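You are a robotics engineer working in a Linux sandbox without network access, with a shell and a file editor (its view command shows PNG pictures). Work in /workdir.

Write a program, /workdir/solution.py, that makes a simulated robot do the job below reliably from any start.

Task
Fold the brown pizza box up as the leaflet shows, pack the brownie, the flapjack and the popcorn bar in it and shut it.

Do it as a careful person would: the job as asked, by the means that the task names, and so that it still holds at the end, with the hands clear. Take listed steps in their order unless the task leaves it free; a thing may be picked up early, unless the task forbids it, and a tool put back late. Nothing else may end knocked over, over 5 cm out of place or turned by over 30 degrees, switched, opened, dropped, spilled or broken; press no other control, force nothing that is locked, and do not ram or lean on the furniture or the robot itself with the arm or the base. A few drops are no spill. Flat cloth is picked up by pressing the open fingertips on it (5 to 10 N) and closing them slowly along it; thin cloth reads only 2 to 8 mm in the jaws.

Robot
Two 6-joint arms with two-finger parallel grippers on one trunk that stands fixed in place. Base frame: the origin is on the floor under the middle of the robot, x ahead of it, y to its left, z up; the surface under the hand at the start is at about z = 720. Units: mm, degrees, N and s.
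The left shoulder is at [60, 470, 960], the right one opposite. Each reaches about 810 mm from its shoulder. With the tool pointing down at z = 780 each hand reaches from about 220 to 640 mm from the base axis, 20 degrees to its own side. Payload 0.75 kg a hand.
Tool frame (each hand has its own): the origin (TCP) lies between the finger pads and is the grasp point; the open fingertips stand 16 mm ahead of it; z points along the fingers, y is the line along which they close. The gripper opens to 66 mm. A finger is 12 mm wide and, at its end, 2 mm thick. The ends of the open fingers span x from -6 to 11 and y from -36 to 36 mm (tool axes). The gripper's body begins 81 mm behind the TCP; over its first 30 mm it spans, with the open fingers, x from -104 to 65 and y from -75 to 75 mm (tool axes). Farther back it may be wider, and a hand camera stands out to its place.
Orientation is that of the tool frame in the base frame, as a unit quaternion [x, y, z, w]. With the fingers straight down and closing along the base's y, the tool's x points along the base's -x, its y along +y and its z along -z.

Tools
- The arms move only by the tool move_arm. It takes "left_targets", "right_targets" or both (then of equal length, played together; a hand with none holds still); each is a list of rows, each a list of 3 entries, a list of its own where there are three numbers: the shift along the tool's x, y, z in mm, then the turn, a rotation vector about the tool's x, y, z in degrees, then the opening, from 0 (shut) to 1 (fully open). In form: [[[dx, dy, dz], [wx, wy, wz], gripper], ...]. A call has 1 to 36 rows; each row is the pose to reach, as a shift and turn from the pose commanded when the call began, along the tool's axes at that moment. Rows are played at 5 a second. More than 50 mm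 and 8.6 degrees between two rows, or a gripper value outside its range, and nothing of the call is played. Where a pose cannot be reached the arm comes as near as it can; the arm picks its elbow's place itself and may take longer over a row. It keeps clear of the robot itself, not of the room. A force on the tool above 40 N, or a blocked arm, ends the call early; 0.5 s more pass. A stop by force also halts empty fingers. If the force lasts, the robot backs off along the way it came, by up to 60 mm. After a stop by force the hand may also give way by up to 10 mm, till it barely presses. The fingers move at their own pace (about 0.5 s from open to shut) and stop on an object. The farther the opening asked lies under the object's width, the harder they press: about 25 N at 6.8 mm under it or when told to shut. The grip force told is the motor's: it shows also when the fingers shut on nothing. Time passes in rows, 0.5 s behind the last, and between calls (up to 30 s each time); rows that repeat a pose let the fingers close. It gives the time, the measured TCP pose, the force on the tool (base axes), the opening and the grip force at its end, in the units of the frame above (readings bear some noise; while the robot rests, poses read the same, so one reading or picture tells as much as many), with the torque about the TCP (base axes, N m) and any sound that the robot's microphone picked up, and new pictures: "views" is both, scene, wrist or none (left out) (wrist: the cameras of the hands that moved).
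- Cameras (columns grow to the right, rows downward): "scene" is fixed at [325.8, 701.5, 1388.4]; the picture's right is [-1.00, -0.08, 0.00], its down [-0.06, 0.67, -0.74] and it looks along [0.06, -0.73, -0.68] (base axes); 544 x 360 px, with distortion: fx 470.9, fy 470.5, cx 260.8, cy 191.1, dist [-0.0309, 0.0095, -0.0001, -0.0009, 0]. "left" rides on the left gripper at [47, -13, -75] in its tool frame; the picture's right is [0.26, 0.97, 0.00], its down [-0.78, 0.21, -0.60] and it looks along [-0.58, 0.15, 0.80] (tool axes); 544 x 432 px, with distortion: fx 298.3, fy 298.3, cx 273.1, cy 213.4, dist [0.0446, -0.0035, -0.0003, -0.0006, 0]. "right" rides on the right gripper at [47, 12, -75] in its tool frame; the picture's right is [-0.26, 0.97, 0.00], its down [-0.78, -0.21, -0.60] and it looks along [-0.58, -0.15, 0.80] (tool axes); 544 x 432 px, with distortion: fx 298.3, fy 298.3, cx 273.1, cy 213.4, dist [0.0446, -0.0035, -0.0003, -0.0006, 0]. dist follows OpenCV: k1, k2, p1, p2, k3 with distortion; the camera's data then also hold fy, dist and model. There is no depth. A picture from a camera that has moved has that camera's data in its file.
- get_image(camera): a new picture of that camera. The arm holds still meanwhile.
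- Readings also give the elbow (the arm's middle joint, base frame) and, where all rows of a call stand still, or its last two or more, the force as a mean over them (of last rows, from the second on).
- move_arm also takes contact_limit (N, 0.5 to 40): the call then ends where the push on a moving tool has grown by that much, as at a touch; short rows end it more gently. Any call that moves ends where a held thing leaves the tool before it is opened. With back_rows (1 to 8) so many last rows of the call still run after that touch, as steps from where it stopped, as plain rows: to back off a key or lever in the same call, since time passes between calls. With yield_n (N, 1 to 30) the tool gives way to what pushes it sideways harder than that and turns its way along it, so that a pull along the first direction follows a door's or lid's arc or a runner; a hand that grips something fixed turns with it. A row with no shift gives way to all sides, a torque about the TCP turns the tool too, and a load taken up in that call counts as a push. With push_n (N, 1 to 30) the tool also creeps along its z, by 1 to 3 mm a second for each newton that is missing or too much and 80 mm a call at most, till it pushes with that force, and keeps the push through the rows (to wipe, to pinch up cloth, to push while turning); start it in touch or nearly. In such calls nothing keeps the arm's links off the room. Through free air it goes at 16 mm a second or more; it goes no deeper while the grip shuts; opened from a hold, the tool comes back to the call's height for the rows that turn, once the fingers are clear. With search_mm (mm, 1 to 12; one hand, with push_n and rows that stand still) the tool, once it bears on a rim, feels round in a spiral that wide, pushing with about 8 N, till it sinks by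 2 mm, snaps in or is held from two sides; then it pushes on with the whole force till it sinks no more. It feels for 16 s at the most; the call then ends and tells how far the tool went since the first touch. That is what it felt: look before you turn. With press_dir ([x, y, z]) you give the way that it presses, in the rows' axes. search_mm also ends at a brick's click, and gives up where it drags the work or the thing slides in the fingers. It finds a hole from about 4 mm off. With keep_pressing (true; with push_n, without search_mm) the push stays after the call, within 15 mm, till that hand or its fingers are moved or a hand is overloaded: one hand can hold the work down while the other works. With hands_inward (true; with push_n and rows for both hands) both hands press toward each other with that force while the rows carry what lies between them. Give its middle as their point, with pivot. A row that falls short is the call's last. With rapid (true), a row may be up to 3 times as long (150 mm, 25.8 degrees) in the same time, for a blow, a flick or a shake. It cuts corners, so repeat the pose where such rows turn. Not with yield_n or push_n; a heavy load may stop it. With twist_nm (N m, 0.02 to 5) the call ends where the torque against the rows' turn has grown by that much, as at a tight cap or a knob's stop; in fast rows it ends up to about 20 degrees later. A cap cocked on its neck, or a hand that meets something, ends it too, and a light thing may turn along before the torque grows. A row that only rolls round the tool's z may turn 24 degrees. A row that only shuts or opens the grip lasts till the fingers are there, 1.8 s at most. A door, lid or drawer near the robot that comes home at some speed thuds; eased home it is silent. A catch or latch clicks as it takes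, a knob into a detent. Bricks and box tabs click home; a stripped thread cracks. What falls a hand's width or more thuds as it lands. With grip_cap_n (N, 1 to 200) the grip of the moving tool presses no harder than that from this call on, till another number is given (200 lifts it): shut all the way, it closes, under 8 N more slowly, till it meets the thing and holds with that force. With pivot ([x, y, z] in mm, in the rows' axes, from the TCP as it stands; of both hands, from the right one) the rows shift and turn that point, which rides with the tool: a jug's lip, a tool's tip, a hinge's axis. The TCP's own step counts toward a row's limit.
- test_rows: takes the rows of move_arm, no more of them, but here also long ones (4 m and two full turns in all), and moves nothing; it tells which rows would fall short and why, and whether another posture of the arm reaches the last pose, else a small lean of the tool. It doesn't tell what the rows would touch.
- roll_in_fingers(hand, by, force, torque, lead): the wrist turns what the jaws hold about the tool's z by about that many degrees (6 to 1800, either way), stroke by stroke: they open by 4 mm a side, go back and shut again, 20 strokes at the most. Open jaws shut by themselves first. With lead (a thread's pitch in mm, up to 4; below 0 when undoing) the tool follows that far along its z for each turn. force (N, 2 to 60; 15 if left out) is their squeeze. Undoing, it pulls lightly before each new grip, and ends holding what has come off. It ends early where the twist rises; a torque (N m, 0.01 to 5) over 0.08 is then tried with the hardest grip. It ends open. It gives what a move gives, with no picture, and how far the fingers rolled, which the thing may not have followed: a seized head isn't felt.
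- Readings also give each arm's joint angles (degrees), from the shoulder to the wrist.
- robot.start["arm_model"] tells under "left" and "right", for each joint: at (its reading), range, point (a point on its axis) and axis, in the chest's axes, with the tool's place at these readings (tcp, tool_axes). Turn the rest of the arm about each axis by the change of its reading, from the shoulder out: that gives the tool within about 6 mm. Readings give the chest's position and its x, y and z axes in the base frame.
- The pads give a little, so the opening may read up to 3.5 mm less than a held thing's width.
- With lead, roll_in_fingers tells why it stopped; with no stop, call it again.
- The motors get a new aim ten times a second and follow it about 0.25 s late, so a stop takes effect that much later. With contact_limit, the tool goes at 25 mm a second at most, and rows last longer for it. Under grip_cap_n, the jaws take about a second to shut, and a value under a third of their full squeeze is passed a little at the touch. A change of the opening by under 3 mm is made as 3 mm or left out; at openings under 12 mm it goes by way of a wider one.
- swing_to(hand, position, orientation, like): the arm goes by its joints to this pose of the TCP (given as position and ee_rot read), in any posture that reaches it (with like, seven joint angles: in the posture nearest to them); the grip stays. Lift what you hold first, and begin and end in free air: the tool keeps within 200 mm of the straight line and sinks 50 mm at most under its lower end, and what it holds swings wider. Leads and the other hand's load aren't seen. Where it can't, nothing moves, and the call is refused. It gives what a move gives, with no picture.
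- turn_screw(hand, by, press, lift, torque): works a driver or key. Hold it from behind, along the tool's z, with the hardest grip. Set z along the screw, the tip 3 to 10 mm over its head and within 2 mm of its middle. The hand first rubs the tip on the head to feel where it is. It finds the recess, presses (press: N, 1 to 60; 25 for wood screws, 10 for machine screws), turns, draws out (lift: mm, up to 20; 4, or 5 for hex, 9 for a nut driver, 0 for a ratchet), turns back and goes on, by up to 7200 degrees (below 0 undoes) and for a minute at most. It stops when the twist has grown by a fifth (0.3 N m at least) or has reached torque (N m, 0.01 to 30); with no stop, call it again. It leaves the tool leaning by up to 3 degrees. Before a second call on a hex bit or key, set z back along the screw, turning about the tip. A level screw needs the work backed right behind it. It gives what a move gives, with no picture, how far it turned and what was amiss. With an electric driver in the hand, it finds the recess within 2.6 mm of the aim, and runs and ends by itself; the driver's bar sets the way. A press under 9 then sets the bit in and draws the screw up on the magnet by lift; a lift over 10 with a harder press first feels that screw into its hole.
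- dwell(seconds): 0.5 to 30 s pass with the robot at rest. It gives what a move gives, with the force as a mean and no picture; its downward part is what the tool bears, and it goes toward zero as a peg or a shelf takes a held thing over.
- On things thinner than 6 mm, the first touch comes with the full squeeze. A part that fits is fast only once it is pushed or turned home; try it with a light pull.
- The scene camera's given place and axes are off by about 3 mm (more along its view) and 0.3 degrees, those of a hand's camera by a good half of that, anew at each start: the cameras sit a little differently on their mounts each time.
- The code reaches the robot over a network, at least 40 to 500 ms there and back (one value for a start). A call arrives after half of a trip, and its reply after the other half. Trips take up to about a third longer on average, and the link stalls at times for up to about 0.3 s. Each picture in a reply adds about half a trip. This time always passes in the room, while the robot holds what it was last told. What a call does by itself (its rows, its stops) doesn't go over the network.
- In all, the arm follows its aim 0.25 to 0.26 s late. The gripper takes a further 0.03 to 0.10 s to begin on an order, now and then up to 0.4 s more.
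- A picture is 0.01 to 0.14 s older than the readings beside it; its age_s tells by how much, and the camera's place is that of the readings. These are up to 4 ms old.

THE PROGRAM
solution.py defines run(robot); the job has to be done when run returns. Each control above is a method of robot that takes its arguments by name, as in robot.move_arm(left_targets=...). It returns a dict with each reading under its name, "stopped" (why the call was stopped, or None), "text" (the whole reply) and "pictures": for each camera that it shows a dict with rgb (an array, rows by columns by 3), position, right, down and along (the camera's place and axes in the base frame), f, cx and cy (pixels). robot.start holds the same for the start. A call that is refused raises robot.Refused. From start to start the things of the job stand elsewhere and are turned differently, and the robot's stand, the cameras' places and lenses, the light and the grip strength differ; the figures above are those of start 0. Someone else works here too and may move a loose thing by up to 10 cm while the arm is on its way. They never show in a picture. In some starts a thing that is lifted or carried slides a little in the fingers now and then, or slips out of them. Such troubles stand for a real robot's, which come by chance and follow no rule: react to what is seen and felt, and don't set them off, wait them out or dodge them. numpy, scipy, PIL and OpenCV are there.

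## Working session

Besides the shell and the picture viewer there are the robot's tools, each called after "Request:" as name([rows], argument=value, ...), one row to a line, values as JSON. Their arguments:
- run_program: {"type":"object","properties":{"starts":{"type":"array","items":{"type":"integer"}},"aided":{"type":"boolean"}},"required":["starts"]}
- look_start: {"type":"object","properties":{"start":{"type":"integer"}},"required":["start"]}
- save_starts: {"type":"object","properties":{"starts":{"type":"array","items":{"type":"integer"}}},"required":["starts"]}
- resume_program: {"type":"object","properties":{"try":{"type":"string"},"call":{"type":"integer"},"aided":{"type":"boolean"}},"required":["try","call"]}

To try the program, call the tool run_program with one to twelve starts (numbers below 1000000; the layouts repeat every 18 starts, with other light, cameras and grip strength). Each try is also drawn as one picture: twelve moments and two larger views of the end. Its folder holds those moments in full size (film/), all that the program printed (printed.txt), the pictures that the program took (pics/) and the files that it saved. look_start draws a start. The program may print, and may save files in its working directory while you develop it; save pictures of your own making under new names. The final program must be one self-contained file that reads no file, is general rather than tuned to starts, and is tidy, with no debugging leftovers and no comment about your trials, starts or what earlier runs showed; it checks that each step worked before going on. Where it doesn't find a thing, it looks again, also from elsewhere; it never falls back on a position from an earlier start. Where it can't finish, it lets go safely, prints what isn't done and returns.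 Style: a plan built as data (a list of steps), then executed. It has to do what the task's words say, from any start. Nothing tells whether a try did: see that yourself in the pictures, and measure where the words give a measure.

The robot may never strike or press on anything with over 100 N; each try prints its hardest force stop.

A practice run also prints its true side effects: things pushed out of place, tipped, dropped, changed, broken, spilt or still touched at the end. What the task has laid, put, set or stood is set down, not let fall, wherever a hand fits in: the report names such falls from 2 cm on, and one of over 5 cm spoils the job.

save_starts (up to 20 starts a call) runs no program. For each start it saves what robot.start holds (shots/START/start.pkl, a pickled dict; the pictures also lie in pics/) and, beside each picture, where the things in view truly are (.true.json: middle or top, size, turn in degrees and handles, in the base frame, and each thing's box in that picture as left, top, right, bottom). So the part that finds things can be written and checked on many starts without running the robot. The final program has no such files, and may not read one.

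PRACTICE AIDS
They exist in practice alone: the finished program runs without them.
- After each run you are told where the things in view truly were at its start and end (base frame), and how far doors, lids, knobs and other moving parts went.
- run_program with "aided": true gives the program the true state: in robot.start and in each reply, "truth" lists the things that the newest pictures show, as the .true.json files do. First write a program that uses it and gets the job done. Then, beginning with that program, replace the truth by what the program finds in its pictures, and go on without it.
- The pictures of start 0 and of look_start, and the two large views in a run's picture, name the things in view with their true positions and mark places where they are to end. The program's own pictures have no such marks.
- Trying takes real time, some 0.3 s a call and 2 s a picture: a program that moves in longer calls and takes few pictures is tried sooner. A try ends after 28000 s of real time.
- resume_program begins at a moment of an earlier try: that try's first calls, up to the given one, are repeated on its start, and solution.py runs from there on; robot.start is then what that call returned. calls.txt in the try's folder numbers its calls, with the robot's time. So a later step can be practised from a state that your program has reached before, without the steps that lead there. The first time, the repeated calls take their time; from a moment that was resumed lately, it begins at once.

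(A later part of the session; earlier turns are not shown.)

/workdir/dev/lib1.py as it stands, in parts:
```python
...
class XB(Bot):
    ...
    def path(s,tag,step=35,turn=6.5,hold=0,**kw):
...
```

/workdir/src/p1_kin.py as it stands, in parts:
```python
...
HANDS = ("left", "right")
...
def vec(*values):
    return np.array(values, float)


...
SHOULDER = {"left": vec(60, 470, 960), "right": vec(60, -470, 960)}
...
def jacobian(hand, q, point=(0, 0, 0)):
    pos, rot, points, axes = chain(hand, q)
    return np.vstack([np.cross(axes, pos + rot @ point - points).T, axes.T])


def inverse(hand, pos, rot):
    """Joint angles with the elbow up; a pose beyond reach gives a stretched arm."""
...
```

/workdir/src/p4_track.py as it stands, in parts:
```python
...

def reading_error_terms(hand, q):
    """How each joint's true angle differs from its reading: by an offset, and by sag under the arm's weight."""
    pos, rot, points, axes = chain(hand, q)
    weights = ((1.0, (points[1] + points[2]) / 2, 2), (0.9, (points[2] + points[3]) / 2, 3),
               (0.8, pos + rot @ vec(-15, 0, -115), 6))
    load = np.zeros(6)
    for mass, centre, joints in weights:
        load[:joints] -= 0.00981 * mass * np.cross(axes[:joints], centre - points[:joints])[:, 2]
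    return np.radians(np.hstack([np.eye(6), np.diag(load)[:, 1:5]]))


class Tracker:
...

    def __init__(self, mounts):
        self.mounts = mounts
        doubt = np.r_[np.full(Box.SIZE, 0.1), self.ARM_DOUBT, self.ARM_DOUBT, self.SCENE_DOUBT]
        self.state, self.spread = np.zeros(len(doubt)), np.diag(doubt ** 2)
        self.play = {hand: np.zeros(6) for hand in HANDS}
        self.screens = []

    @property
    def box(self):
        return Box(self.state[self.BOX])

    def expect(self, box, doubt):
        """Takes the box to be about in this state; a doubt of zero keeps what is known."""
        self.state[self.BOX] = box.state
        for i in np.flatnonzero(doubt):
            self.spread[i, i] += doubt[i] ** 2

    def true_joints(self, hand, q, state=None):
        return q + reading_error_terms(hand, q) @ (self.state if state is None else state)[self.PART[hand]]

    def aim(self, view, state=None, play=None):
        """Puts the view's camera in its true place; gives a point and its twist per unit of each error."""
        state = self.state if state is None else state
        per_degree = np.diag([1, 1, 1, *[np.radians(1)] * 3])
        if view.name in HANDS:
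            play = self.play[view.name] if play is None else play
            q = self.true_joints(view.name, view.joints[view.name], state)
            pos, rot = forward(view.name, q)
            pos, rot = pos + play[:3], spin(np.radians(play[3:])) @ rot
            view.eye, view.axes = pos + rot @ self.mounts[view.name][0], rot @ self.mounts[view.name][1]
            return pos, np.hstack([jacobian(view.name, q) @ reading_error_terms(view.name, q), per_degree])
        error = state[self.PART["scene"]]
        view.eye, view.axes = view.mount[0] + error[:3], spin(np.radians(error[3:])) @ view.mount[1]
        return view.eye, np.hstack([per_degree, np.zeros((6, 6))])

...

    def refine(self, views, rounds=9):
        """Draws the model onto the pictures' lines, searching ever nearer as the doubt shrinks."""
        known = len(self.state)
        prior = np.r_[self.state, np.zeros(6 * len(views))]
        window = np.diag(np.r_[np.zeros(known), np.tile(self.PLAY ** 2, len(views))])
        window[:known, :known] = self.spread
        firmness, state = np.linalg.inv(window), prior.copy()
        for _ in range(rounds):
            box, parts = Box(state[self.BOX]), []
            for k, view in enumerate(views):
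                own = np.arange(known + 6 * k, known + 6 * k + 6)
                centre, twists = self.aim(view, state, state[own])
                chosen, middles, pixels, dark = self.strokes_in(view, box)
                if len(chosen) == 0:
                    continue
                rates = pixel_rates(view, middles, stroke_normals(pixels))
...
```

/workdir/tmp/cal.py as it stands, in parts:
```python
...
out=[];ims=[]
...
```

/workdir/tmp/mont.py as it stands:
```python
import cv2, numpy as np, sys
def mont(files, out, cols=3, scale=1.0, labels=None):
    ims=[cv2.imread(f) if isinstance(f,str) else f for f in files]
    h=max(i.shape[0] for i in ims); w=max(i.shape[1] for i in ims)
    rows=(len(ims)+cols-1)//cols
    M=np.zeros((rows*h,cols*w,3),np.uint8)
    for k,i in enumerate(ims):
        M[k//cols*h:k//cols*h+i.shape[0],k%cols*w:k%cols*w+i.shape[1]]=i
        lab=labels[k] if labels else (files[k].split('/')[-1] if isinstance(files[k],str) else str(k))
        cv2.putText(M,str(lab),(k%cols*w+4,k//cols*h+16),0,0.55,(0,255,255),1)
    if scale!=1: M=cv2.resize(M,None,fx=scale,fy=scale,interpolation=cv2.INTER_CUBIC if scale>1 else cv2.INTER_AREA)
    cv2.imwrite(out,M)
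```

```bash
cd /workdir && cat dev/lib1.py dev/e3.py; cat tmp/cal.py tmp/base.py
```

```text
def LOG(*a):
    with open('log.txt','a') as f: print(*a,file=f)
SH={'right side':'RS','left side':'LS','right front ear':'RFE','left front ear':'LFE','right back ear':'RBE','left back ear':'LBE','front wall':'FW','wall top':'WT','inner wall':'IW','back wall':'BW','lid':'LID','right lid wing':'RW','left lid wing':'LW','lid flap':'FL'}
class XB(Bot):
    def __init__(s,robot):
        super().__init__(robot); s.n=0; s.off={'left':V(0,0,0),'right':V(0,0,0)}; s.ang={}; s.dR={h:np.eye(3) for h in s.cmd}
        s.see(robot.start)
        s.want={h:s.cmd[h]+[V(0,0,0)] for h in s.cmd}; s.qd={h:joints(s.last,h) for h in s.cmd}; s.sg={h:np.zeros(6) for h in s.cmd}
    def see(s,r):
        if not r.get('pictures') or not r.get('truth'): return ''
        T={t['name'][16:]:t for t in r['truth'] if t['name'].startswith('brown p')}; o=''
        if '' in T:
            s.c=V(*T['']['centre'][:2],720); s.B=rz(np.radians(T['']['yaw'])); o=f"box {T['']['centre']} {T['']['yaw']} t{T['']['tilt']} "
        for k,t in T.items():
            if k in SH: s.ang[SH[k]]=t['now']
        return o+' '.join(f"{SH[k]}={t['now']:.0f}" for k,t in T.items() if k in SH and abs(t['now'])>.6)
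    def W(s,p): return s.c+s.B@V(*p)
    def pose(s,h,p,R,g,tip=0,F=(0,0,0)):
        tip=V(3.5,tip*g*33,16)
        R=s.B@R; return [s.W(p)-R@tip-s.off[h],s.dR[h].T@R,g,s.B@V(*F)]
    def command(s,h,p,R,F,tag):
        q=ik(h,p,R)
        if not okq(q): raise Exception(f'unreachable {tag} {h} {p} {np.degrees(q)}')
        s.sg[h]=np.clip(s.sg[h]+(q-s.qd[h])/np.radians(.15),-1,1); s.qd[h]=q
        return fk(h,q-BIAS+s.sg[h]*BAND+jac(h,q,V(3.5,0,16))[:3].T@F/1000/KP)
    def path(s,tag,step=35,turn=6.5,hold=0,**kw):
        goals={h:kw.pop(h) for h in('left','right') if h in kw}
        m=max(len(g) for g in goals.values()); rows={h:[] for h in goals}; cur={h:s.want[h] for h in goals}
        for i in range(m):
            nx={h:g[min(i,len(g)-1)] for h,g in goals.items()}
            n=max([1]+[int(np.ceil(max(np.linalg.norm(nx[h][0]-cur[h][0])/step,np.linalg.norm(nx[h][3]-cur[h][3])/4,np.degrees(Rot.from_matrix(cur[h][1].T@nx[h][1]).magnitude())/turn))) for h in goals])
            for h in goals:
                w=Rot.from_matrix(cur[h][1].T@nx[h][1]).as_rotvec()
                rows[h]+=[[cur[h][0]+(nx[h][0]-cur[h][0])*k/n,cur[h][1]@Rot.from_rotvec(w*k/n).as_matrix(),cur[h][2]+(nx[h][2]-cur[h][2])*k/n,cur[h][3]+(nx[h][3]-cur[h][3])*k/n] for k in range(1,n+1)]
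            cur=nx
        for h in goals:
            s.want[h]=cur[h]; rows[h]+=[rows[h][-1]]*hold
            rows[h]=[[*s.command(h,p,R,F,tag),min(1,max(0,g))] for p,R,g,F in rows[h]]
        N=len(rows[h])
        for a in range(0,N,36):
            k2=dict(kw)
            if a+36<N: k2.pop('views',None)
            for h in goals:
                c=s.cmd[h]; k2[h+'_targets']=[[(c[1].T@(p-c[0])).tolist(),Rot.from_matrix(c[1].T@R).as_rotvec(degrees=True).tolist(),float(g)] for p,R,g in rows[h][a:a+36]]; s.cmd[h]=rows[h][a:a+36][-1]
            r=s.last=s.r.move_arm(**k2); s.n+=1
            with open('log.pkl','ab') as f: pickle.dump(dict(r,tag=tag,cmd={h:list(s.cmd[h]) for h in s.cmd},moved=list(goals)),f)
            extra=[l for l in r['text'].split('\n') if not l.startswith(('left_','right_','chest','time','left joints','right joints'))]
            if r['stopped'] or extra: LOG('   !!',r['stopped'],extra)
            if r['stopped']:
                for h in goals: s.cmd[h]=[s.pos(h),s.rot(h),s.cmd[h][2]]
                break
        o=s.see(r)
        LOG(s.n,tag,' '.join(f"{h[0]}: e{s.B.T@(s.pos(h)-s.want[h][0])} F{(s.B.T@V(*r[h+'_wrist_force'])).round()} g{r[h+'_grip_width']}" for h in goals),o)
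        for c,p in r.get('pictures',{}).items(): cv2.imwrite(f'{c}_{s.n:03d}_{tag}.jpg',p['rgb'][...,::-1],[1,95])
        return r
BAND=np.radians([.22,.65,.45,.15,.15,.35]); BIAS=np.radians([0,.45,-.15,.6,.25,-.35]); KP=V(200,380,300,110,55,15)
def tool(ydir,lean=0,az=0):
    # ydir: azimuth of tool y in the box frame; the hand's body leans by lean toward azimuth az
    a=np.radians(az); y=np.radians(ydir)
    return Rot.from_rotvec(np.radians(lean)*V(-np.sin(a),np.cos(a),0)).as_matrix()@frame(V(0,0,-1),V(np.cos(y),np.sin(y),0))
def run(robot):
    b=XB(robot); b.off={'left':V(0,0,-4),'right':V(-1,1,-2)}; b.dR['right']=Rot.from_rotvec([-2,-.7,-2],degrees=True).as_matrix(); v=50
    RL=tool(180,38,-75); RR=tool(180,25,130)
    L=lambda *p,F=(0,0,0): b.pose('left',p,RL,0.0,0,F)
    R=lambda *p,F=(0,0,0): b.pose('right',p,RR,1.0,1,F)
    def P(z,a,g,gc,f):
        w=b.pose('right',(-82,v,z),tool(180,3-a,180),g/66,-1,(0,0,-f)); w[2]=gc/66; return w
    b.path('above',right=[P(100,0,60,60,0),P(15,0,60,60,0)])
    b.path('down',right=[P(3,0,60,60,0),P(3,0,60,60,15)],step=6,hold=2,views='wrist')
    b.path('pinch',right=[P(3,0,54,50,15)],hold=4,views='wrist')
    for a in(5,15,30,45,60):
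        b.path(f'a{a}',right=[P(3,a,54,50,15)],turn=3,hold=1,views='both')
    b.path('open',right=[P(3,60,64,64,10)],hold=3,views='both')
    b.path('up',right=[P(60,60,64,64,0),P(80,20,64,64,0),R(-145,v,80)],views='both')
    b.path('above',right=[R(-145,v,80),R(-145,v,20)],left=[L(30,-80,100),L(45,-10,25)])
    b.path('down',right=[R(-145,v,4)],left=[L(45,-10,3),L(45,-10,3,F=(0,0,-22))],step=6,hold=2,views='both')
    def arc(a,r,f=0): c,s=np.cos(np.radians(a)),np.sin(np.radians(a)); return R(-86.5-r*c,v,r*s+1)
    b.path('a90',right=[R(-125,v,4)]+[arc(a,36) for a in(20,40,60,70,80,90)],step=6,hold=2,views='both')
    b.path('rel',right=[R(-145,v,38)],step=6,hold=2,views='both')
    b.path('wait',right=[R(-145,v,38)],hold=25,views='both')
    b.path('a120',right=[R(-100,v,25)]+[arc(a,33) for a in(90,105,120)],step=5,hold=2,views='both')
    b.path('rel',right=[R(-145,v,30)],step=6,hold=2,views='both')
    b.path('a150',right=[R(-100,v,25)]+[arc(a,33) for a in(90,105,120,135,150)],step=5,hold=2,views='both')
    b.path('rel',right=[arc(120,33),R(-145,v,30)],step=6,hold=2,views='both')
    b.path('wait',right=[R(-145,v,38)],hold=30,views='both')
exec(open('tmp/base.py').read())
import copy
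out=[];ims=[]
for st in(0,12,3):
    L=pickle.load(open(f'runs/003_start{st}/log.pkl','rb')); tru=flat_truth([t for r in L for t in r['truth']])
    tr=Tracker({h:measure_mount(View(h,L[0])) for h in HANDS}); first=True
    for r in L[1:]:
        h=r['cmd'][0]; t0=time.time(); v=tr.prepare(View(h,r))
        if first:
            best=[]
            for c in blank_candidates(v):
                t=copy.deepcopy(tr); t.expect(Box(np.r_[c,np.zeros(14)]),[5,5,2]); t.refine([v]); s=t.support([v],t.box); best.append((s.sum(),t)); print(c,s.sum(),s.mean())
            tr=max(best,key=lambda b:b[0])[1]; first=False; tr.expect(tr.box,[10,10,4])
        tr.refine([v]); s=tr.support([v],tr.box)
        print(st,h[0],len(s),'%.2f'%s.mean(),tr.box.state[:3]-tru,tr.play[h],'%.1fs'%(time.time()-t0)); ims.append(overlay(tr,v))
    for h in HANDS: print(h,tr.state[tr.PART[h]])
    out.append((st,tr,tru))
pickle.dump([(a,b.__dict__,c) for a,b,c in out],open('tmp/cal.pkl','wb'))
mont(ims[::14],'tmp/a.png',3,.9)
import glob,pickle,sys,time
sys.path.insert(0,'/workdir/tmp')
for f in sorted(glob.glob('/workdir/src/p*.py')): exec(compile(open(f).read(),f,'exec'))
from mont import mont
np.set_printoptions(precision=2,suppress=True,linewidth=220)
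def loadall(p):
    L=[]
    with open(p,'rb') as f:
        while 1:
            try: L.append(pickle.load(f))
            except EOFError: return L
CEN={'front wall':(0,-116.2),'wall top':(0,-144.2),'right side':(111.1,0),'left side':(-111.1,0),'inner wall':(0,-171.5),'back wall':(0,116.3),'lid':(0,227.4),'':(0,0),'left front ear':(-111,-117.6),'right front ear':(111,-117.6),'left back ear':(-111,115.85),'right back ear':(111,115.85)}
def flat_truth(things):
    T={t['name'][16:]:t for t in things if t['name'].startswith('brown p')}
    a=np.array([complex(*CEN[k]) for k in CEN if k in T]); b=np.array([complex(*T[k]['centre'][:2]) for k in CEN if k in T])
    yaw=np.angle(((b-b.mean())*np.conj(a-a.mean())).sum()); t=b.mean()-a.mean()*np.exp(1j*yaw); return vec(t.real,t.imag,np.degrees(yaw)%360)
def overlay(tr,v,box=None,sc=1):
    im=cv2.resize((255*(v.rgb[...,::-1]/255)**.75).astype('uint8'),None,fx=sc,fy=sc,interpolation=cv2.INTER_CUBIC); ch,m,px,dark=tr.strokes_in(v,box or tr.box)
    if len(ch):
        for p,c in zip(px,v.peaks(px,dark)): cv2.line(im,*(((p[0,[2,-3]]+.5)*sc-.5)*16).astype(int).tolist(),(0,int(255*c),int(255*(1-c))),1,cv2.LINE_AA,4)
    return im
```

View /workdir/start0/pics/000_scene.png

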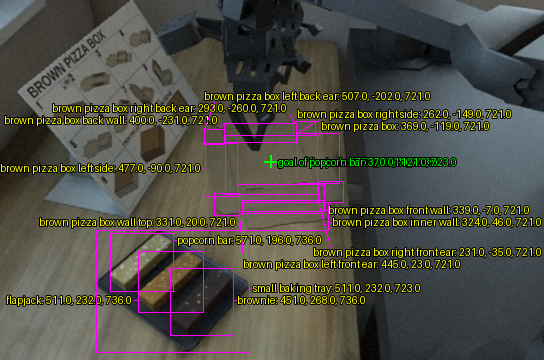

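```bash
cd /workdir && cat dev/lib0.py dev/kin0.py dev/e1.py tmp/dry.py tmp/v.py tmp/mont.py; ls runs runs/007_start0 shots/0 shots/0/pics; cat shots/0/pics/*scene*.true.json | head -c 6000
```

```text
import numpy as np, cv2, pickle, json
from scipy.spatial.transform import Rotation as Rot
np.set_printoptions(precision=1, suppress=True, linewidth=200)
def V(*a): return np.array(a, float)
def unit(v): v=np.asarray(v,float); return v/np.linalg.norm(v)
def frame(z, y):
    z=unit(z); y=np.asarray(y,float); y=unit(y-z*(y@z)); return np.column_stack([np.cross(y,z),y,z])
class Bot:
    def __init__(s, robot):
        s.r=robot; s.last=robot.start
        s.cmd={h:[s.pos(h),s.rot(h),1.0] for h in('left','right')}
        s.log=[]
    def pos(s,h): return V(*s.last[h+'_position'])
    def rot(s,h): return Rot.from_quat(s.last[h+'_ee_rot']).as_matrix()
    def go(s, step=40, turn=8, hold=0, **kw):
        goals={h:kw.pop(h) for h in('left','right') if h in kw}
        n=1
        for h,g in goals.items():
            c=s.cmd[h]; g=goals[h]=[c[i] if g[i] is None else g[i] for i in range(3)]
            n=max(n,int(np.ceil(np.linalg.norm(g[0]-c[0])/step)),int(np.ceil(np.degrees(Rot.from_matrix(c[1].T@g[1]).magnitude())/turn)))
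        for h,g in goals.items():
            c=s.cmd[h]; d=c[1].T@(g[0]-c[0]); w=Rot.from_matrix(c[1].T@g[1]).as_rotvec(degrees=True)
            kw[h+'_targets']=[[(d*min(1,k/n)).tolist(),(w*min(1,k/n)).tolist(),float(g[2])] for k in range(1,n+1+hold)]
            s.cmd[h]=g
        s.last=s.r.move_arm(**kw); return s.last
def rx(a): c,s=np.cos(a),np.sin(a); return np.array([[1,0,0],[0,c,-s],[0,s,c]])
def ry(a): c,s=np.cos(a),np.sin(a); return np.array([[c,0,s],[0,1,0],[-s,0,c]])
def rz(a): c,s=np.cos(a),np.sin(a); return np.array([[c,-s,0],[s,c,0],[0,0,1]])
SHO={'left':V(60,470,960),'right':V(60,-470,960)}
UP=V(59.55,0,300); FORE=300.; HAND=199.75
QLO=np.radians([-172,-100,20,-172,8,-172]); QHI=np.radians([172,69,170,172,123,172])
def fk(h,q,full=False):
    R1=rz(q[0]); R2=R1@ry(q[1]); R3=R2@ry(q[2]); R4=R3@rz(q[3]); R5=R4@ry(q[4]); R=R5@rz(q[5])
    S=SHO[h]; E=S+R2@UP; W=E+FORE*R3[:,2]; p=W+HAND*R[:,2]
    if full: return p,R,np.array([S,S,E,W,W,W]),np.array([R1[:,2],R1[:,1],R1[:,1],R3[:,2],R4[:,1],R[:,2]])
    return p,R
def ik(h,p,R):
    w=p-HAND*R[:,2]-SHO[h]; d=np.linalg.norm(w); a=np.linalg.norm(UP); be=np.arctan2(UP[0],UP[2])
    bend=np.arccos(np.clip((d*d-a*a-FORE**2)/(2*a*FORE),-1,1))
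    q1=np.arctan2(w[1],w[0]); q2=np.arctan2(np.hypot(w[0],w[1]),w[2])-np.arctan2(FORE*np.sin(bend),a+FORE*np.cos(bend))-be; q3=bend+be
    M=(rz(q1)@ry(q2+q3)).T@R
    return V(q1,q2,q3,np.arctan2(M[1,2],M[0,2]),np.arccos(np.clip(M[2,2],-1,1)),np.arctan2(M[2,1],-M[2,0]))
def okq(q): return bool(np.all(q>=QLO)&np.all(q<=QHI))
def jac(h,q,pt=None):
    p,R,P,A=fk(h,q,True); p=p if pt is None else p+R@pt
    return np.vstack([np.cross(A,p-P).T,A.T])
def joints(r,h):
    q=np.radians(np.array(r[h+'_joint angles'])[[0,1,3,4,5,6]])*(V(-1,1,1,-1,1,-1) if h=='left' else 1)
    p,R=fk(h,q); J=jac(h,q); e=np.r_[(V(*r[h+'_position'])-p)/.1,Rot.from_matrix(Rot.from_quat(r[h+'_ee_rot']).as_matrix()@R.T).as_rotvec()/7e-4]
    J=J/np.r_[[.1]*3,[7e-4]*3][:,None]
    return q+np.linalg.solve(J.T@J+np.eye(6)/6e-4**2,J.T@e)
def run(robot):
    b=Bot(robot)
    print([a for a in dir(robot) if not a.startswith('_')])
    print(robot.start.get('truth'))
    pic=robot.start['pictures']['right']
    Rt=b.rot('right'); Rc=Rt.T@np.column_stack([pic['right'],pic['down'],pic['along']]); pc=Rt.T@(pic['position']-b.pos('right'))
    print(Rc,pc)
    def campose(p,along,right):
        a=unit(along); r=unit(right-a*(a@right)); C=np.column_stack([r,np.cross(a,r),a]); R=Rot.from_matrix(C@Rc.T).as_matrix(); return [p-R@pc,R,1.0]
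    r=b.go(right=campose(V(370,-230,1080),V(0,0,-1),V(0,1,0)),views='both',hold=2); print(r['text']); print(r.keys()); print(r['truth'])
    r=b.go(right=campose(V(370,-70,950),V(0,0,-1),V(0,1,0)),views='wrist',hold=2); print(r['text'], b.cmd['right'][0])
    r=b.go(right=campose(V(450,-340,950),V(0,0,-1),V(0,1,0)),views='wrist',hold=2); print(r['text'], b.cmd['right'][0]); print(r['truth'])
    r=b.go(right=campose(V(430,-140,1050),V(1,0,-.6),V(0,1,0)),views='wrist',hold=2); print(r['text'], b.cmd['right'][0]); print(r['truth'])
    for z in (1000,930):
      for y in (20,-80,-180,-260):
        r=b.go(right=campose(V(530-(1000-z)*.5,y,z+30),V(1,0,-.4),V(0,1,0)),views='wrist',hold=2); print(r['stopped'],b.pos('right'), b.cmd['right'][0])
import sys,os,pickle,runpy,numpy as np
from scipy.spatial.transform import Rotation as Rot
import json
st=sys.argv[1]
class Mock:
    class Refused(Exception): pass
    def __init__(s):
        s.start=pickle.load(open(f'/workdir/shots/{st}/start.pkl','rb')); s.start['truth']=[t for c in('scene','left','right') for t in json.load(open(f'/workdir/shots/{st}/pics/000_{c}.true.json'))['things']]
        s.s={k:v for k,v in s.start.items() if k not in('pictures','truth')}; s.s['text']='time'; s.rows=0; s.calls=0
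    def move_arm(s,**k):
        for h in('left','right'):
            if h+'_targets' in k:
                d,w,g=k[h+'_targets'][-1]; R=Rot.from_quat(s.s[h+'_ee_rot']); n=len(k[h+'_targets'])
                s.s[h+'_position']=list(s.s[h+'_position']+R.apply(d)); s.s[h+'_ee_rot']=(R*Rot.from_rotvec(w,degrees=True)).as_quat(); s.s[h+'_grip_width']=66*g
                q=np.degrees(M['ik'](h,np.array(s.s[h+'_position']),Rot.from_quat(s.s[h+'_ee_rot']).as_matrix()))*([-1,1,1,-1,1,-1] if h=='left' else 1); s.s[h+'_joint angles']=np.insert(q,2,0)
        s.rows+=n; s.calls+=1
        return dict(s.s,pictures={})
os.makedirs('/tmp/dry',exist_ok=True); os.chdir('/tmp/dry'); os.system('rm -f /tmp/dry/*')
M=runpy.run_path('/workdir/solution.py'); m=Mock(); M['run'](m); print('dry ok',m.calls,'calls',m.rows/5,'s')
import sys,glob,re; sys.path.insert(0,'tmp')
from mont import *
d=sorted(glob.glob('runs/'+sys.argv[1]+'*'))[-1]
f=[x for pat in sys.argv[2].split(',') for x in sorted(glob.glob(d+'/'+pat+'*.jpg'))]
cols=int(sys.argv[3]) if len(sys.argv)>3 else 3; sc=float(sys.argv[4]) if len(sys.argv)>4 else 1
ims=[(255*(cv2.imread(i)/255)**.75).astype('uint8') for i in f]
if len(sys.argv)>5:
    x0,y0,x1,y1=map(int,sys.argv[5].split(',')); ims=[i[y0:y1,x0:x1] for i in ims]
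ims=[cv2.resize(i,None,fx=sc,fy=sc,interpolation=cv2.INTER_CUBIC if sc>1 else cv2.INTER_AREA) for i in ims]
mont(ims,'tmp/a.png',cols,1,[x.split('/')[-1][:-4] for x in f])
import cv2, numpy as np, sys
def mont(files, out, cols=3, scale=1.0, labels=None):
    ims=[cv2.imread(f) if isinstance(f,str) else f for f in files]
    h=max(i.shape[0] for i in ims); w=max(i.shape[1] for i in ims)
    rows=(len(ims)+cols-1)//cols
    M=np.zeros((rows*h,cols*w,3),np.uint8)
    for k,i in enumerate(ims):
        M[k//cols*h:k//cols*h+i.shape[0],k%cols*w:k%cols*w+i.shape[1]]=i
        lab=labels[k] if labels else (files[k].split('/')[-1] if isinstance(files[k],str) else str(k))
        cv2.putText(M,str(lab),(k%cols*w+4,k//cols*h+16),0,0.55,(0,255,255),1)
    if scale!=1: M=cv2.resize(M,None,fx=scale,fy=scale,interpolation=cv2.INTER_CUBIC if scale>1 else cv2.INTER_AREA)
    cv2.imwrite(out,M)
runs:
002_start0
003_start0
003_start12
003_start3
003_start6
004_start12
005_start0
006_start0
007_start0

runs/007_start0:
calls.txt
film
film.png
log.pkl
log.txt
pics
printed.txt
right_002_down.jpg
right_003_pinch.jpg
right_004_a5.jpg
right_005_a15.jpg
right_006_a30.jpg
scene_004_a5.jpg
scene_005_a15.jpg
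scene_006_a30.jpg
solution.py

shots/0:
pics
start.pkl

shots/0/pics:
000_left.json
000_left.png
000_left.true.json
000_right.json
000_right.png
000_right.true.json
000_scene.json
000_scene.png
000_scene.true.json
{"time_s": 0.0, "things": [{"name": "brown pizza box", "centre": [369.0, -119.0, 721.0], "size": [173.0, 183.0, 3.0], "yaw": -165.0, "tilt": 0, "foot_top_z": [720.0, 723.0], "box": [225, 135, 317, 194]}, {"name": "brownie", "centre": [451.0, 268.0, 736.0], "size": [118.0, 38.0, 24.0], "yaw": -119.0, "tilt": 0, "foot_top_z": [724.0, 748.0], "box": [170, 268, 233, 335]}, {"name": "brown pizza box inside", "top": [370.0, -121.0, 723.0], "size": [146.0, 146.0], "yaw": -165.0}, {"name": "flapjack", "centre": [511.0, 232.0, 736.0], "size": [118.0, 38.0, 24.0], "yaw": -123.0, "tilt": 0, "foot_top_z": [724.0, 748.0], "box": [138, 251, 203, 312]}, {"name": "popcorn bar", "centre": [571.0, 196.0, 736.0], "size": [118.0, 38.0, 24.0], "yaw": -120.0, "tilt": 0, "foot_top_z": [724.0, 748.0], "box": [110, 233, 173, 291]}, {"name": "brown pizza box front wall", "centre": [339.0, -7.0, 721.0], "moves": "turns", "axis": [0.96, 0.26, 0.0], "pivot": [345.0, -31.0, 721.0], "now": -0.0, "shut_open": [90.0, 0.0], "box": [237, 184, 324, 211]}, {"name": "brown pizza box wall top", "centre": [331.0, 20.0, 721.0], "moves": "turns", "axis": [0.96, 0.26, 0.0], "pivot": [332.0, 16.0, 721.0], "now": -0.0, "shut_open": [90.0, 0.0], "box": [242, 200, 323, 213]}, {"name": "brown pizza box right side", "centre": [262.0, -149.0, 721.0], "moves": "turns", "axis": [-0.26, 0.96, 0.0], "pivot": [286.0, -142.0, 721.0], "now": 0.0, "shut_open": [90.0, 0.0], "box": [297, 133, 339, 183]}, {"name": "brown pizza box right front ear", "centre": [231.0, -35.0, 721.0], "handles": [[229.0, -12.0, 721.0]], "moves":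 "turns", "axis": [0.96, 0.26, 0.0], "pivot": [238.0, -64.0, 721.0], "now": -0.0, "shut_open": [90.0, 0.0], "box": [318, 181, 343, 202]}, {"name": "brown pizza box inner wall", "centre": [324.0, 46.0, 721.0], "handles": [[320.0, 62.0, 721.0]], "moves": "turns", "axis": [0.96, 0.26, 0.0], "pivot": [330.0, 23.0, 721.0], "now": 0.0, "shut_open": [90.0, 0.0], "box": [243, 202, 328, 230]}, {"name": "brown pizza box left side", "centre": [477.0, -90.0, 721.0], "moves": "turns", "axis": [0.26, -0.96, 0.0], "pivot": [453.0, -96.0, 721.0], "now": 0.0, "shut_open": [90.0, 0.0], "box": [205, 143, 237, 196]}, {"name": "brown pizza box left front ear", "centre": [445.0, 23.0, 721.0], "handles": [[430.0, 43.0, 721.0]], "moves": "turns", "axis": [0.96, 0.26, 0.0], "pivot": [454.0, -5.0, 721.0], "now": -0.0, "shut_open": [90.0, 0.0], "box": [214, 193, 239, 215]}, {"name": "brown pizza box back wall", "centre": [400.0, -231.0, 721.0], "moves": "turns", "axis": [-0.96, -0.26, 0.0], "pivot": [393.0, -208.0, 721.0], "now": -0.0, "shut_open": [90.0, 0.0], "box": [224, 123, 296, 142]}, {"name": "brown pizza box right back ear", "centre": [293.0, -260.0, 721.0], "handles": [[302.0, -279.0, 721.0]], "moves": "turns", "axis": [-0.96, -0.26, 0.0], "pivot": [285.0, -234.0, 721.0], "now": 0.0, "shut_open": [90.0, 0.0], "box": [293, 121, 315, 135]}, {"name": "brown pizza box left back ear", "centre": [507.0, -202.0, 721.0], "handles": [[503.0, -224.0, 721.0]], "moves": "turns", "axis": [-0.96, -0.26, 0.0], "pivot": [500.0, -175.0, 721.0], "now": 0.0, "shut_open": [90.0, 0.0], "box": [204, 129, 224, 144]}, {"name": "small baking tray", "centre": [511.0, 232.0, 723.0], "size": [160.0, 220.0, 7.0], "yaw": -121.0, "tilt": 0, "foot_top_z": [720.0, 727.0], "box": [96, 230, 249, 352]}]}
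```

```bash
cd /workdir && ls runs/002_start0/pics | grep png; python3 -c "
import sys,glob; sys.path.insert(0,'tmp')
from mont import *
f=sorted(glob.glob('runs/002_start0/pics/*right.png'))
print(len(f))
mont([f[i] for i in (0,1,2,3,5,9)],'tmp/a.png',3,1)
"
```

```text
000_left.png
000_right.png
000_scene.png
001_right.png
001_scene.png
002_right.png
003_right.png
005_right.png
006_right.png
007_right.png
009_right.png
010_right.png
011_right.png
013_right.png
014_right.png
015_right.png
13
```

View /workdir/tmp/a.png

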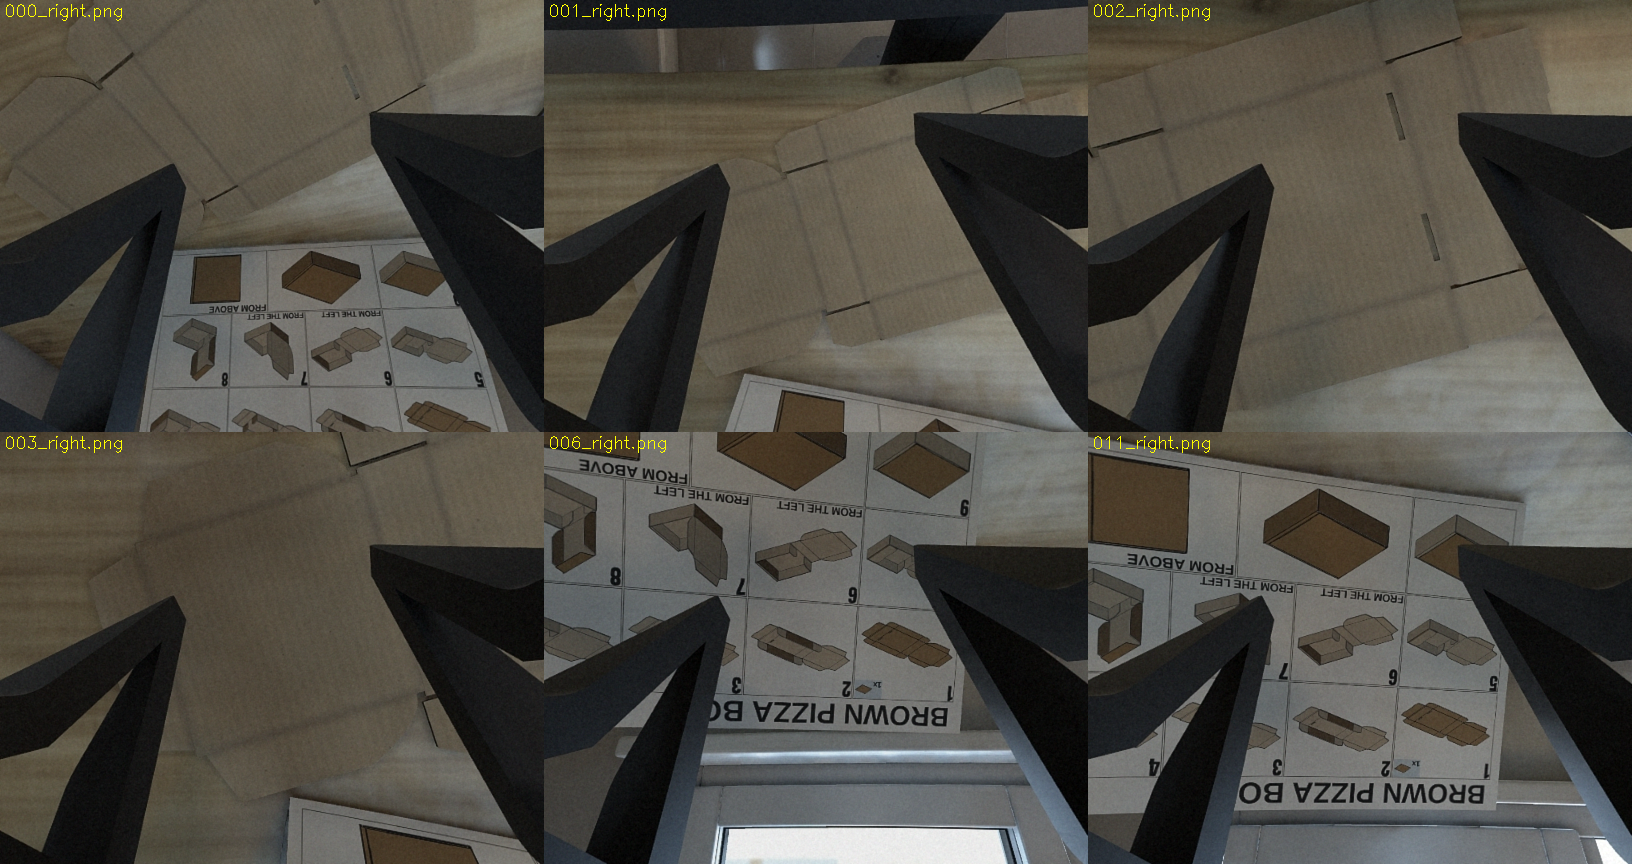

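```bash
cd /workdir && python3 - <<'E'
import re
s=open('src/p4_track.py').read()
a=s.index('def reading_error_terms'); b=s.index('    @property\n    def box')
s=s[:a]+'''def joint_error_spread(hand):
    """The readings of the joints are off by some degrees, yet the fingertips by a few mm only."""
    q = inverse(hand, vec(380, 0.3 * SHOULDER[hand][1], 800), np.diag([-1.0, 1, -1]))
    rates = np.radians(jacobian(hand, q)[:3]) / 7.0
    return np.linalg.inv(np.diag(vec(1.2, 1.2, 2, 3, 3, 4) ** -2) + rates.T @ rates)


class Tracker:
    """Estimates the box's state together with the errors of the arms' and cameras' readings."""
    BOX = slice(0, Box.SIZE)
    PART = {name: slice(Box.SIZE + 6 * k, Box.SIZE + 6 * k + 6) for k, name in enumerate((*HANDS, "scene"))}
    PLAY = vec(1.0, 1.0, 1.0, 0.3, 0.3, 0.3)

    def __init__(self, mounts):
        self.mounts = mounts
        self.spread = block_diag(np.eye(Box.SIZE) * 0.01, *map(joint_error_spread, HANDS),
                                 np.diag(vec(3, 3, 4, 0.3, 0.3, 0.3) ** 2))
        self.state = np.zeros(len(self.spread))
        self.play = {hand: np.zeros(6) for hand in HANDS}
        self.screens = []

'''+s[b:]
s=s.replace("return q + reading_error_terms(hand, q) @ (self.state if state is None else state)[self.PART[hand]]","return q + np.radians((self.state if state is None else state)[self.PART[hand]])")
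s=s.replace("jacobian(view.name, q) @ reading_error_terms(view.name, q)","np.radians(jacobian(view.name, q))")
s=s.replace('''    def refine(self, views, rounds=9):''','''    def refine(self, views, rounds=9, unknown_place=False):''')
s=s.replace('''        firmness, state = np.linalg.inv(window), prior.copy()
''','''        firmness = np.linalg.inv(window + np.diag(np.arange(len(prior)) < 3) * 1e4 * unknown_place)
        state = prior.copy()
''')
open('src/p4_track.py','w').write(s)
s=open('src/p1_kin.py').read()
s=s.replace("from scipy.spatial","from scipy.linalg import block_diag\nfrom scipy.spatial")
open('src/p1_kin.py','w').write(s)
s=open('tmp/cal.py').read()
s=s.replace("t.refine([v]);","t.refine([v],unknown_place=True);").replace("; tr.expect(tr.box,[10,10,4])","").replace("(0,12,3)","(0,12,3,6)")
s=s.replace("print(st,h[0],len(s),'%.2f'%s.mean(),tr.box.state[:3]-tru,tr.play[h],'%.1fs'%(time.time()-t0));","print(h[0]+'%.2f'%s.mean(),end=' '); pl.append(tr.play[h]);").replace("first=True\n","first=True; pl=[]\n").replace("    out.append","    print('box err',tr.box.state[:3]-tru,'play',np.std(pl,0))\n    out.append")
open('tmp/cal.py','w').write(s)
E
python3 tmp/cal.py
```

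```text
[ 375.02 -113.68  195.  ] 104.35442627186201 0.9317359488559108
[ 374.37 -111.26   15.  ] 73.75198368596769 0.6584998543389972
[ 375.66 -116.09  285.  ] 36.168151967078394 0.37286754605235456
r0.93 r0.81 r0.89 r0.83 r0.86 r0.81 r0.88 r0.88 r0.84 r0.86 r0.93 r0.87 r0.89 r0.85 l0.95 l0.95 l0.95 l0.92 l0.92 l0.93 l0.93 l0.89 l0.94 l0.91 l0.92 l0.91 l0.91 l0.93 left [-1.22  0.55 -0.72  3.14  0.73  0.06]
right [ 0.51  0.22 -0.31 -0.94  0.81  2.55]
box err [-2.17  1.    0.  ] play [0.25 0.29 0.26 0.1  0.09 0.07]
[370.97 -87.08 198.  ] 127.64739592967948 0.898925323448447
[368.65 -79.94  18.  ] 115.64506509409432 0.621747661796206
[421.73 -65.32 108.  ] 47.957929357841486 0.36890714890647297
r0.90 r0.88 r0.92 r0.90 r0.91 r0.91 r0.94 r0.89 r0.95 r0.87 r0.87 r0.89 r0.94 r0.89 l0.85 l0.92 l0.93 l0.90 l0.95 l0.93 l0.92 l0.92 l0.93 l0.95 l0.88 l0.90 l0.95 l0.89 left [ 0.61 -0.11 -0.35 -2.47 -0.47  1.75]
right [-0.89 -0.59  0.56  1.08 -0.32 -0.35]
box err [ 3.65 -2.22 -0.34] play [0.23 0.23 0.24 0.06 0.07 0.08]
[ 314.47 -101.67  153.  ] 111.86048295478678 0.9560725038870664
[ 314.47 -101.67  333.  ] 87.66016141004621 0.8594133471573159
[ 288.68 -144.24  240.  ] 54.282651207831485 0.323111019094235
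r0.96 r0.88 r0.95 r0.89 r0.93 r0.86 r0.94 r0.91 r0.93 r0.94 r0.94 r0.93 r0.90 r0.90 l0.92 l0.92 l0.92 l0.92 l0.88 l0.86 l0.90 l0.88 l0.92 l0.93 l0.89 l0.93 l0.92 l0.86 left [ 0.14  0.34 -0.73 -0.95  0.3  -0.73]
right [ 0.14  0.29 -0.13 -1.79  0.56 -4.69]
box err [ 1.83 -1.94 -0.02] play [0.26 0.27 0.4  0.12 0.09 0.06]Traceback (most recent call last):
  File "/workdir/tmp/cal.py", line 5, in <module>
    L=pickle.load(open(f'runs/003_start{st}/log.pkl','rb')); tru=flat_truth([t for r in L for t in r['truth']])
                  ~~~~^^^^^^^^^^^^^^^^^^^^^^^^^^^^^^^^^^^^
FileNotFoundError: [Errno 2] No such file or directory: 'runs/003_start6/log.pkl'
```

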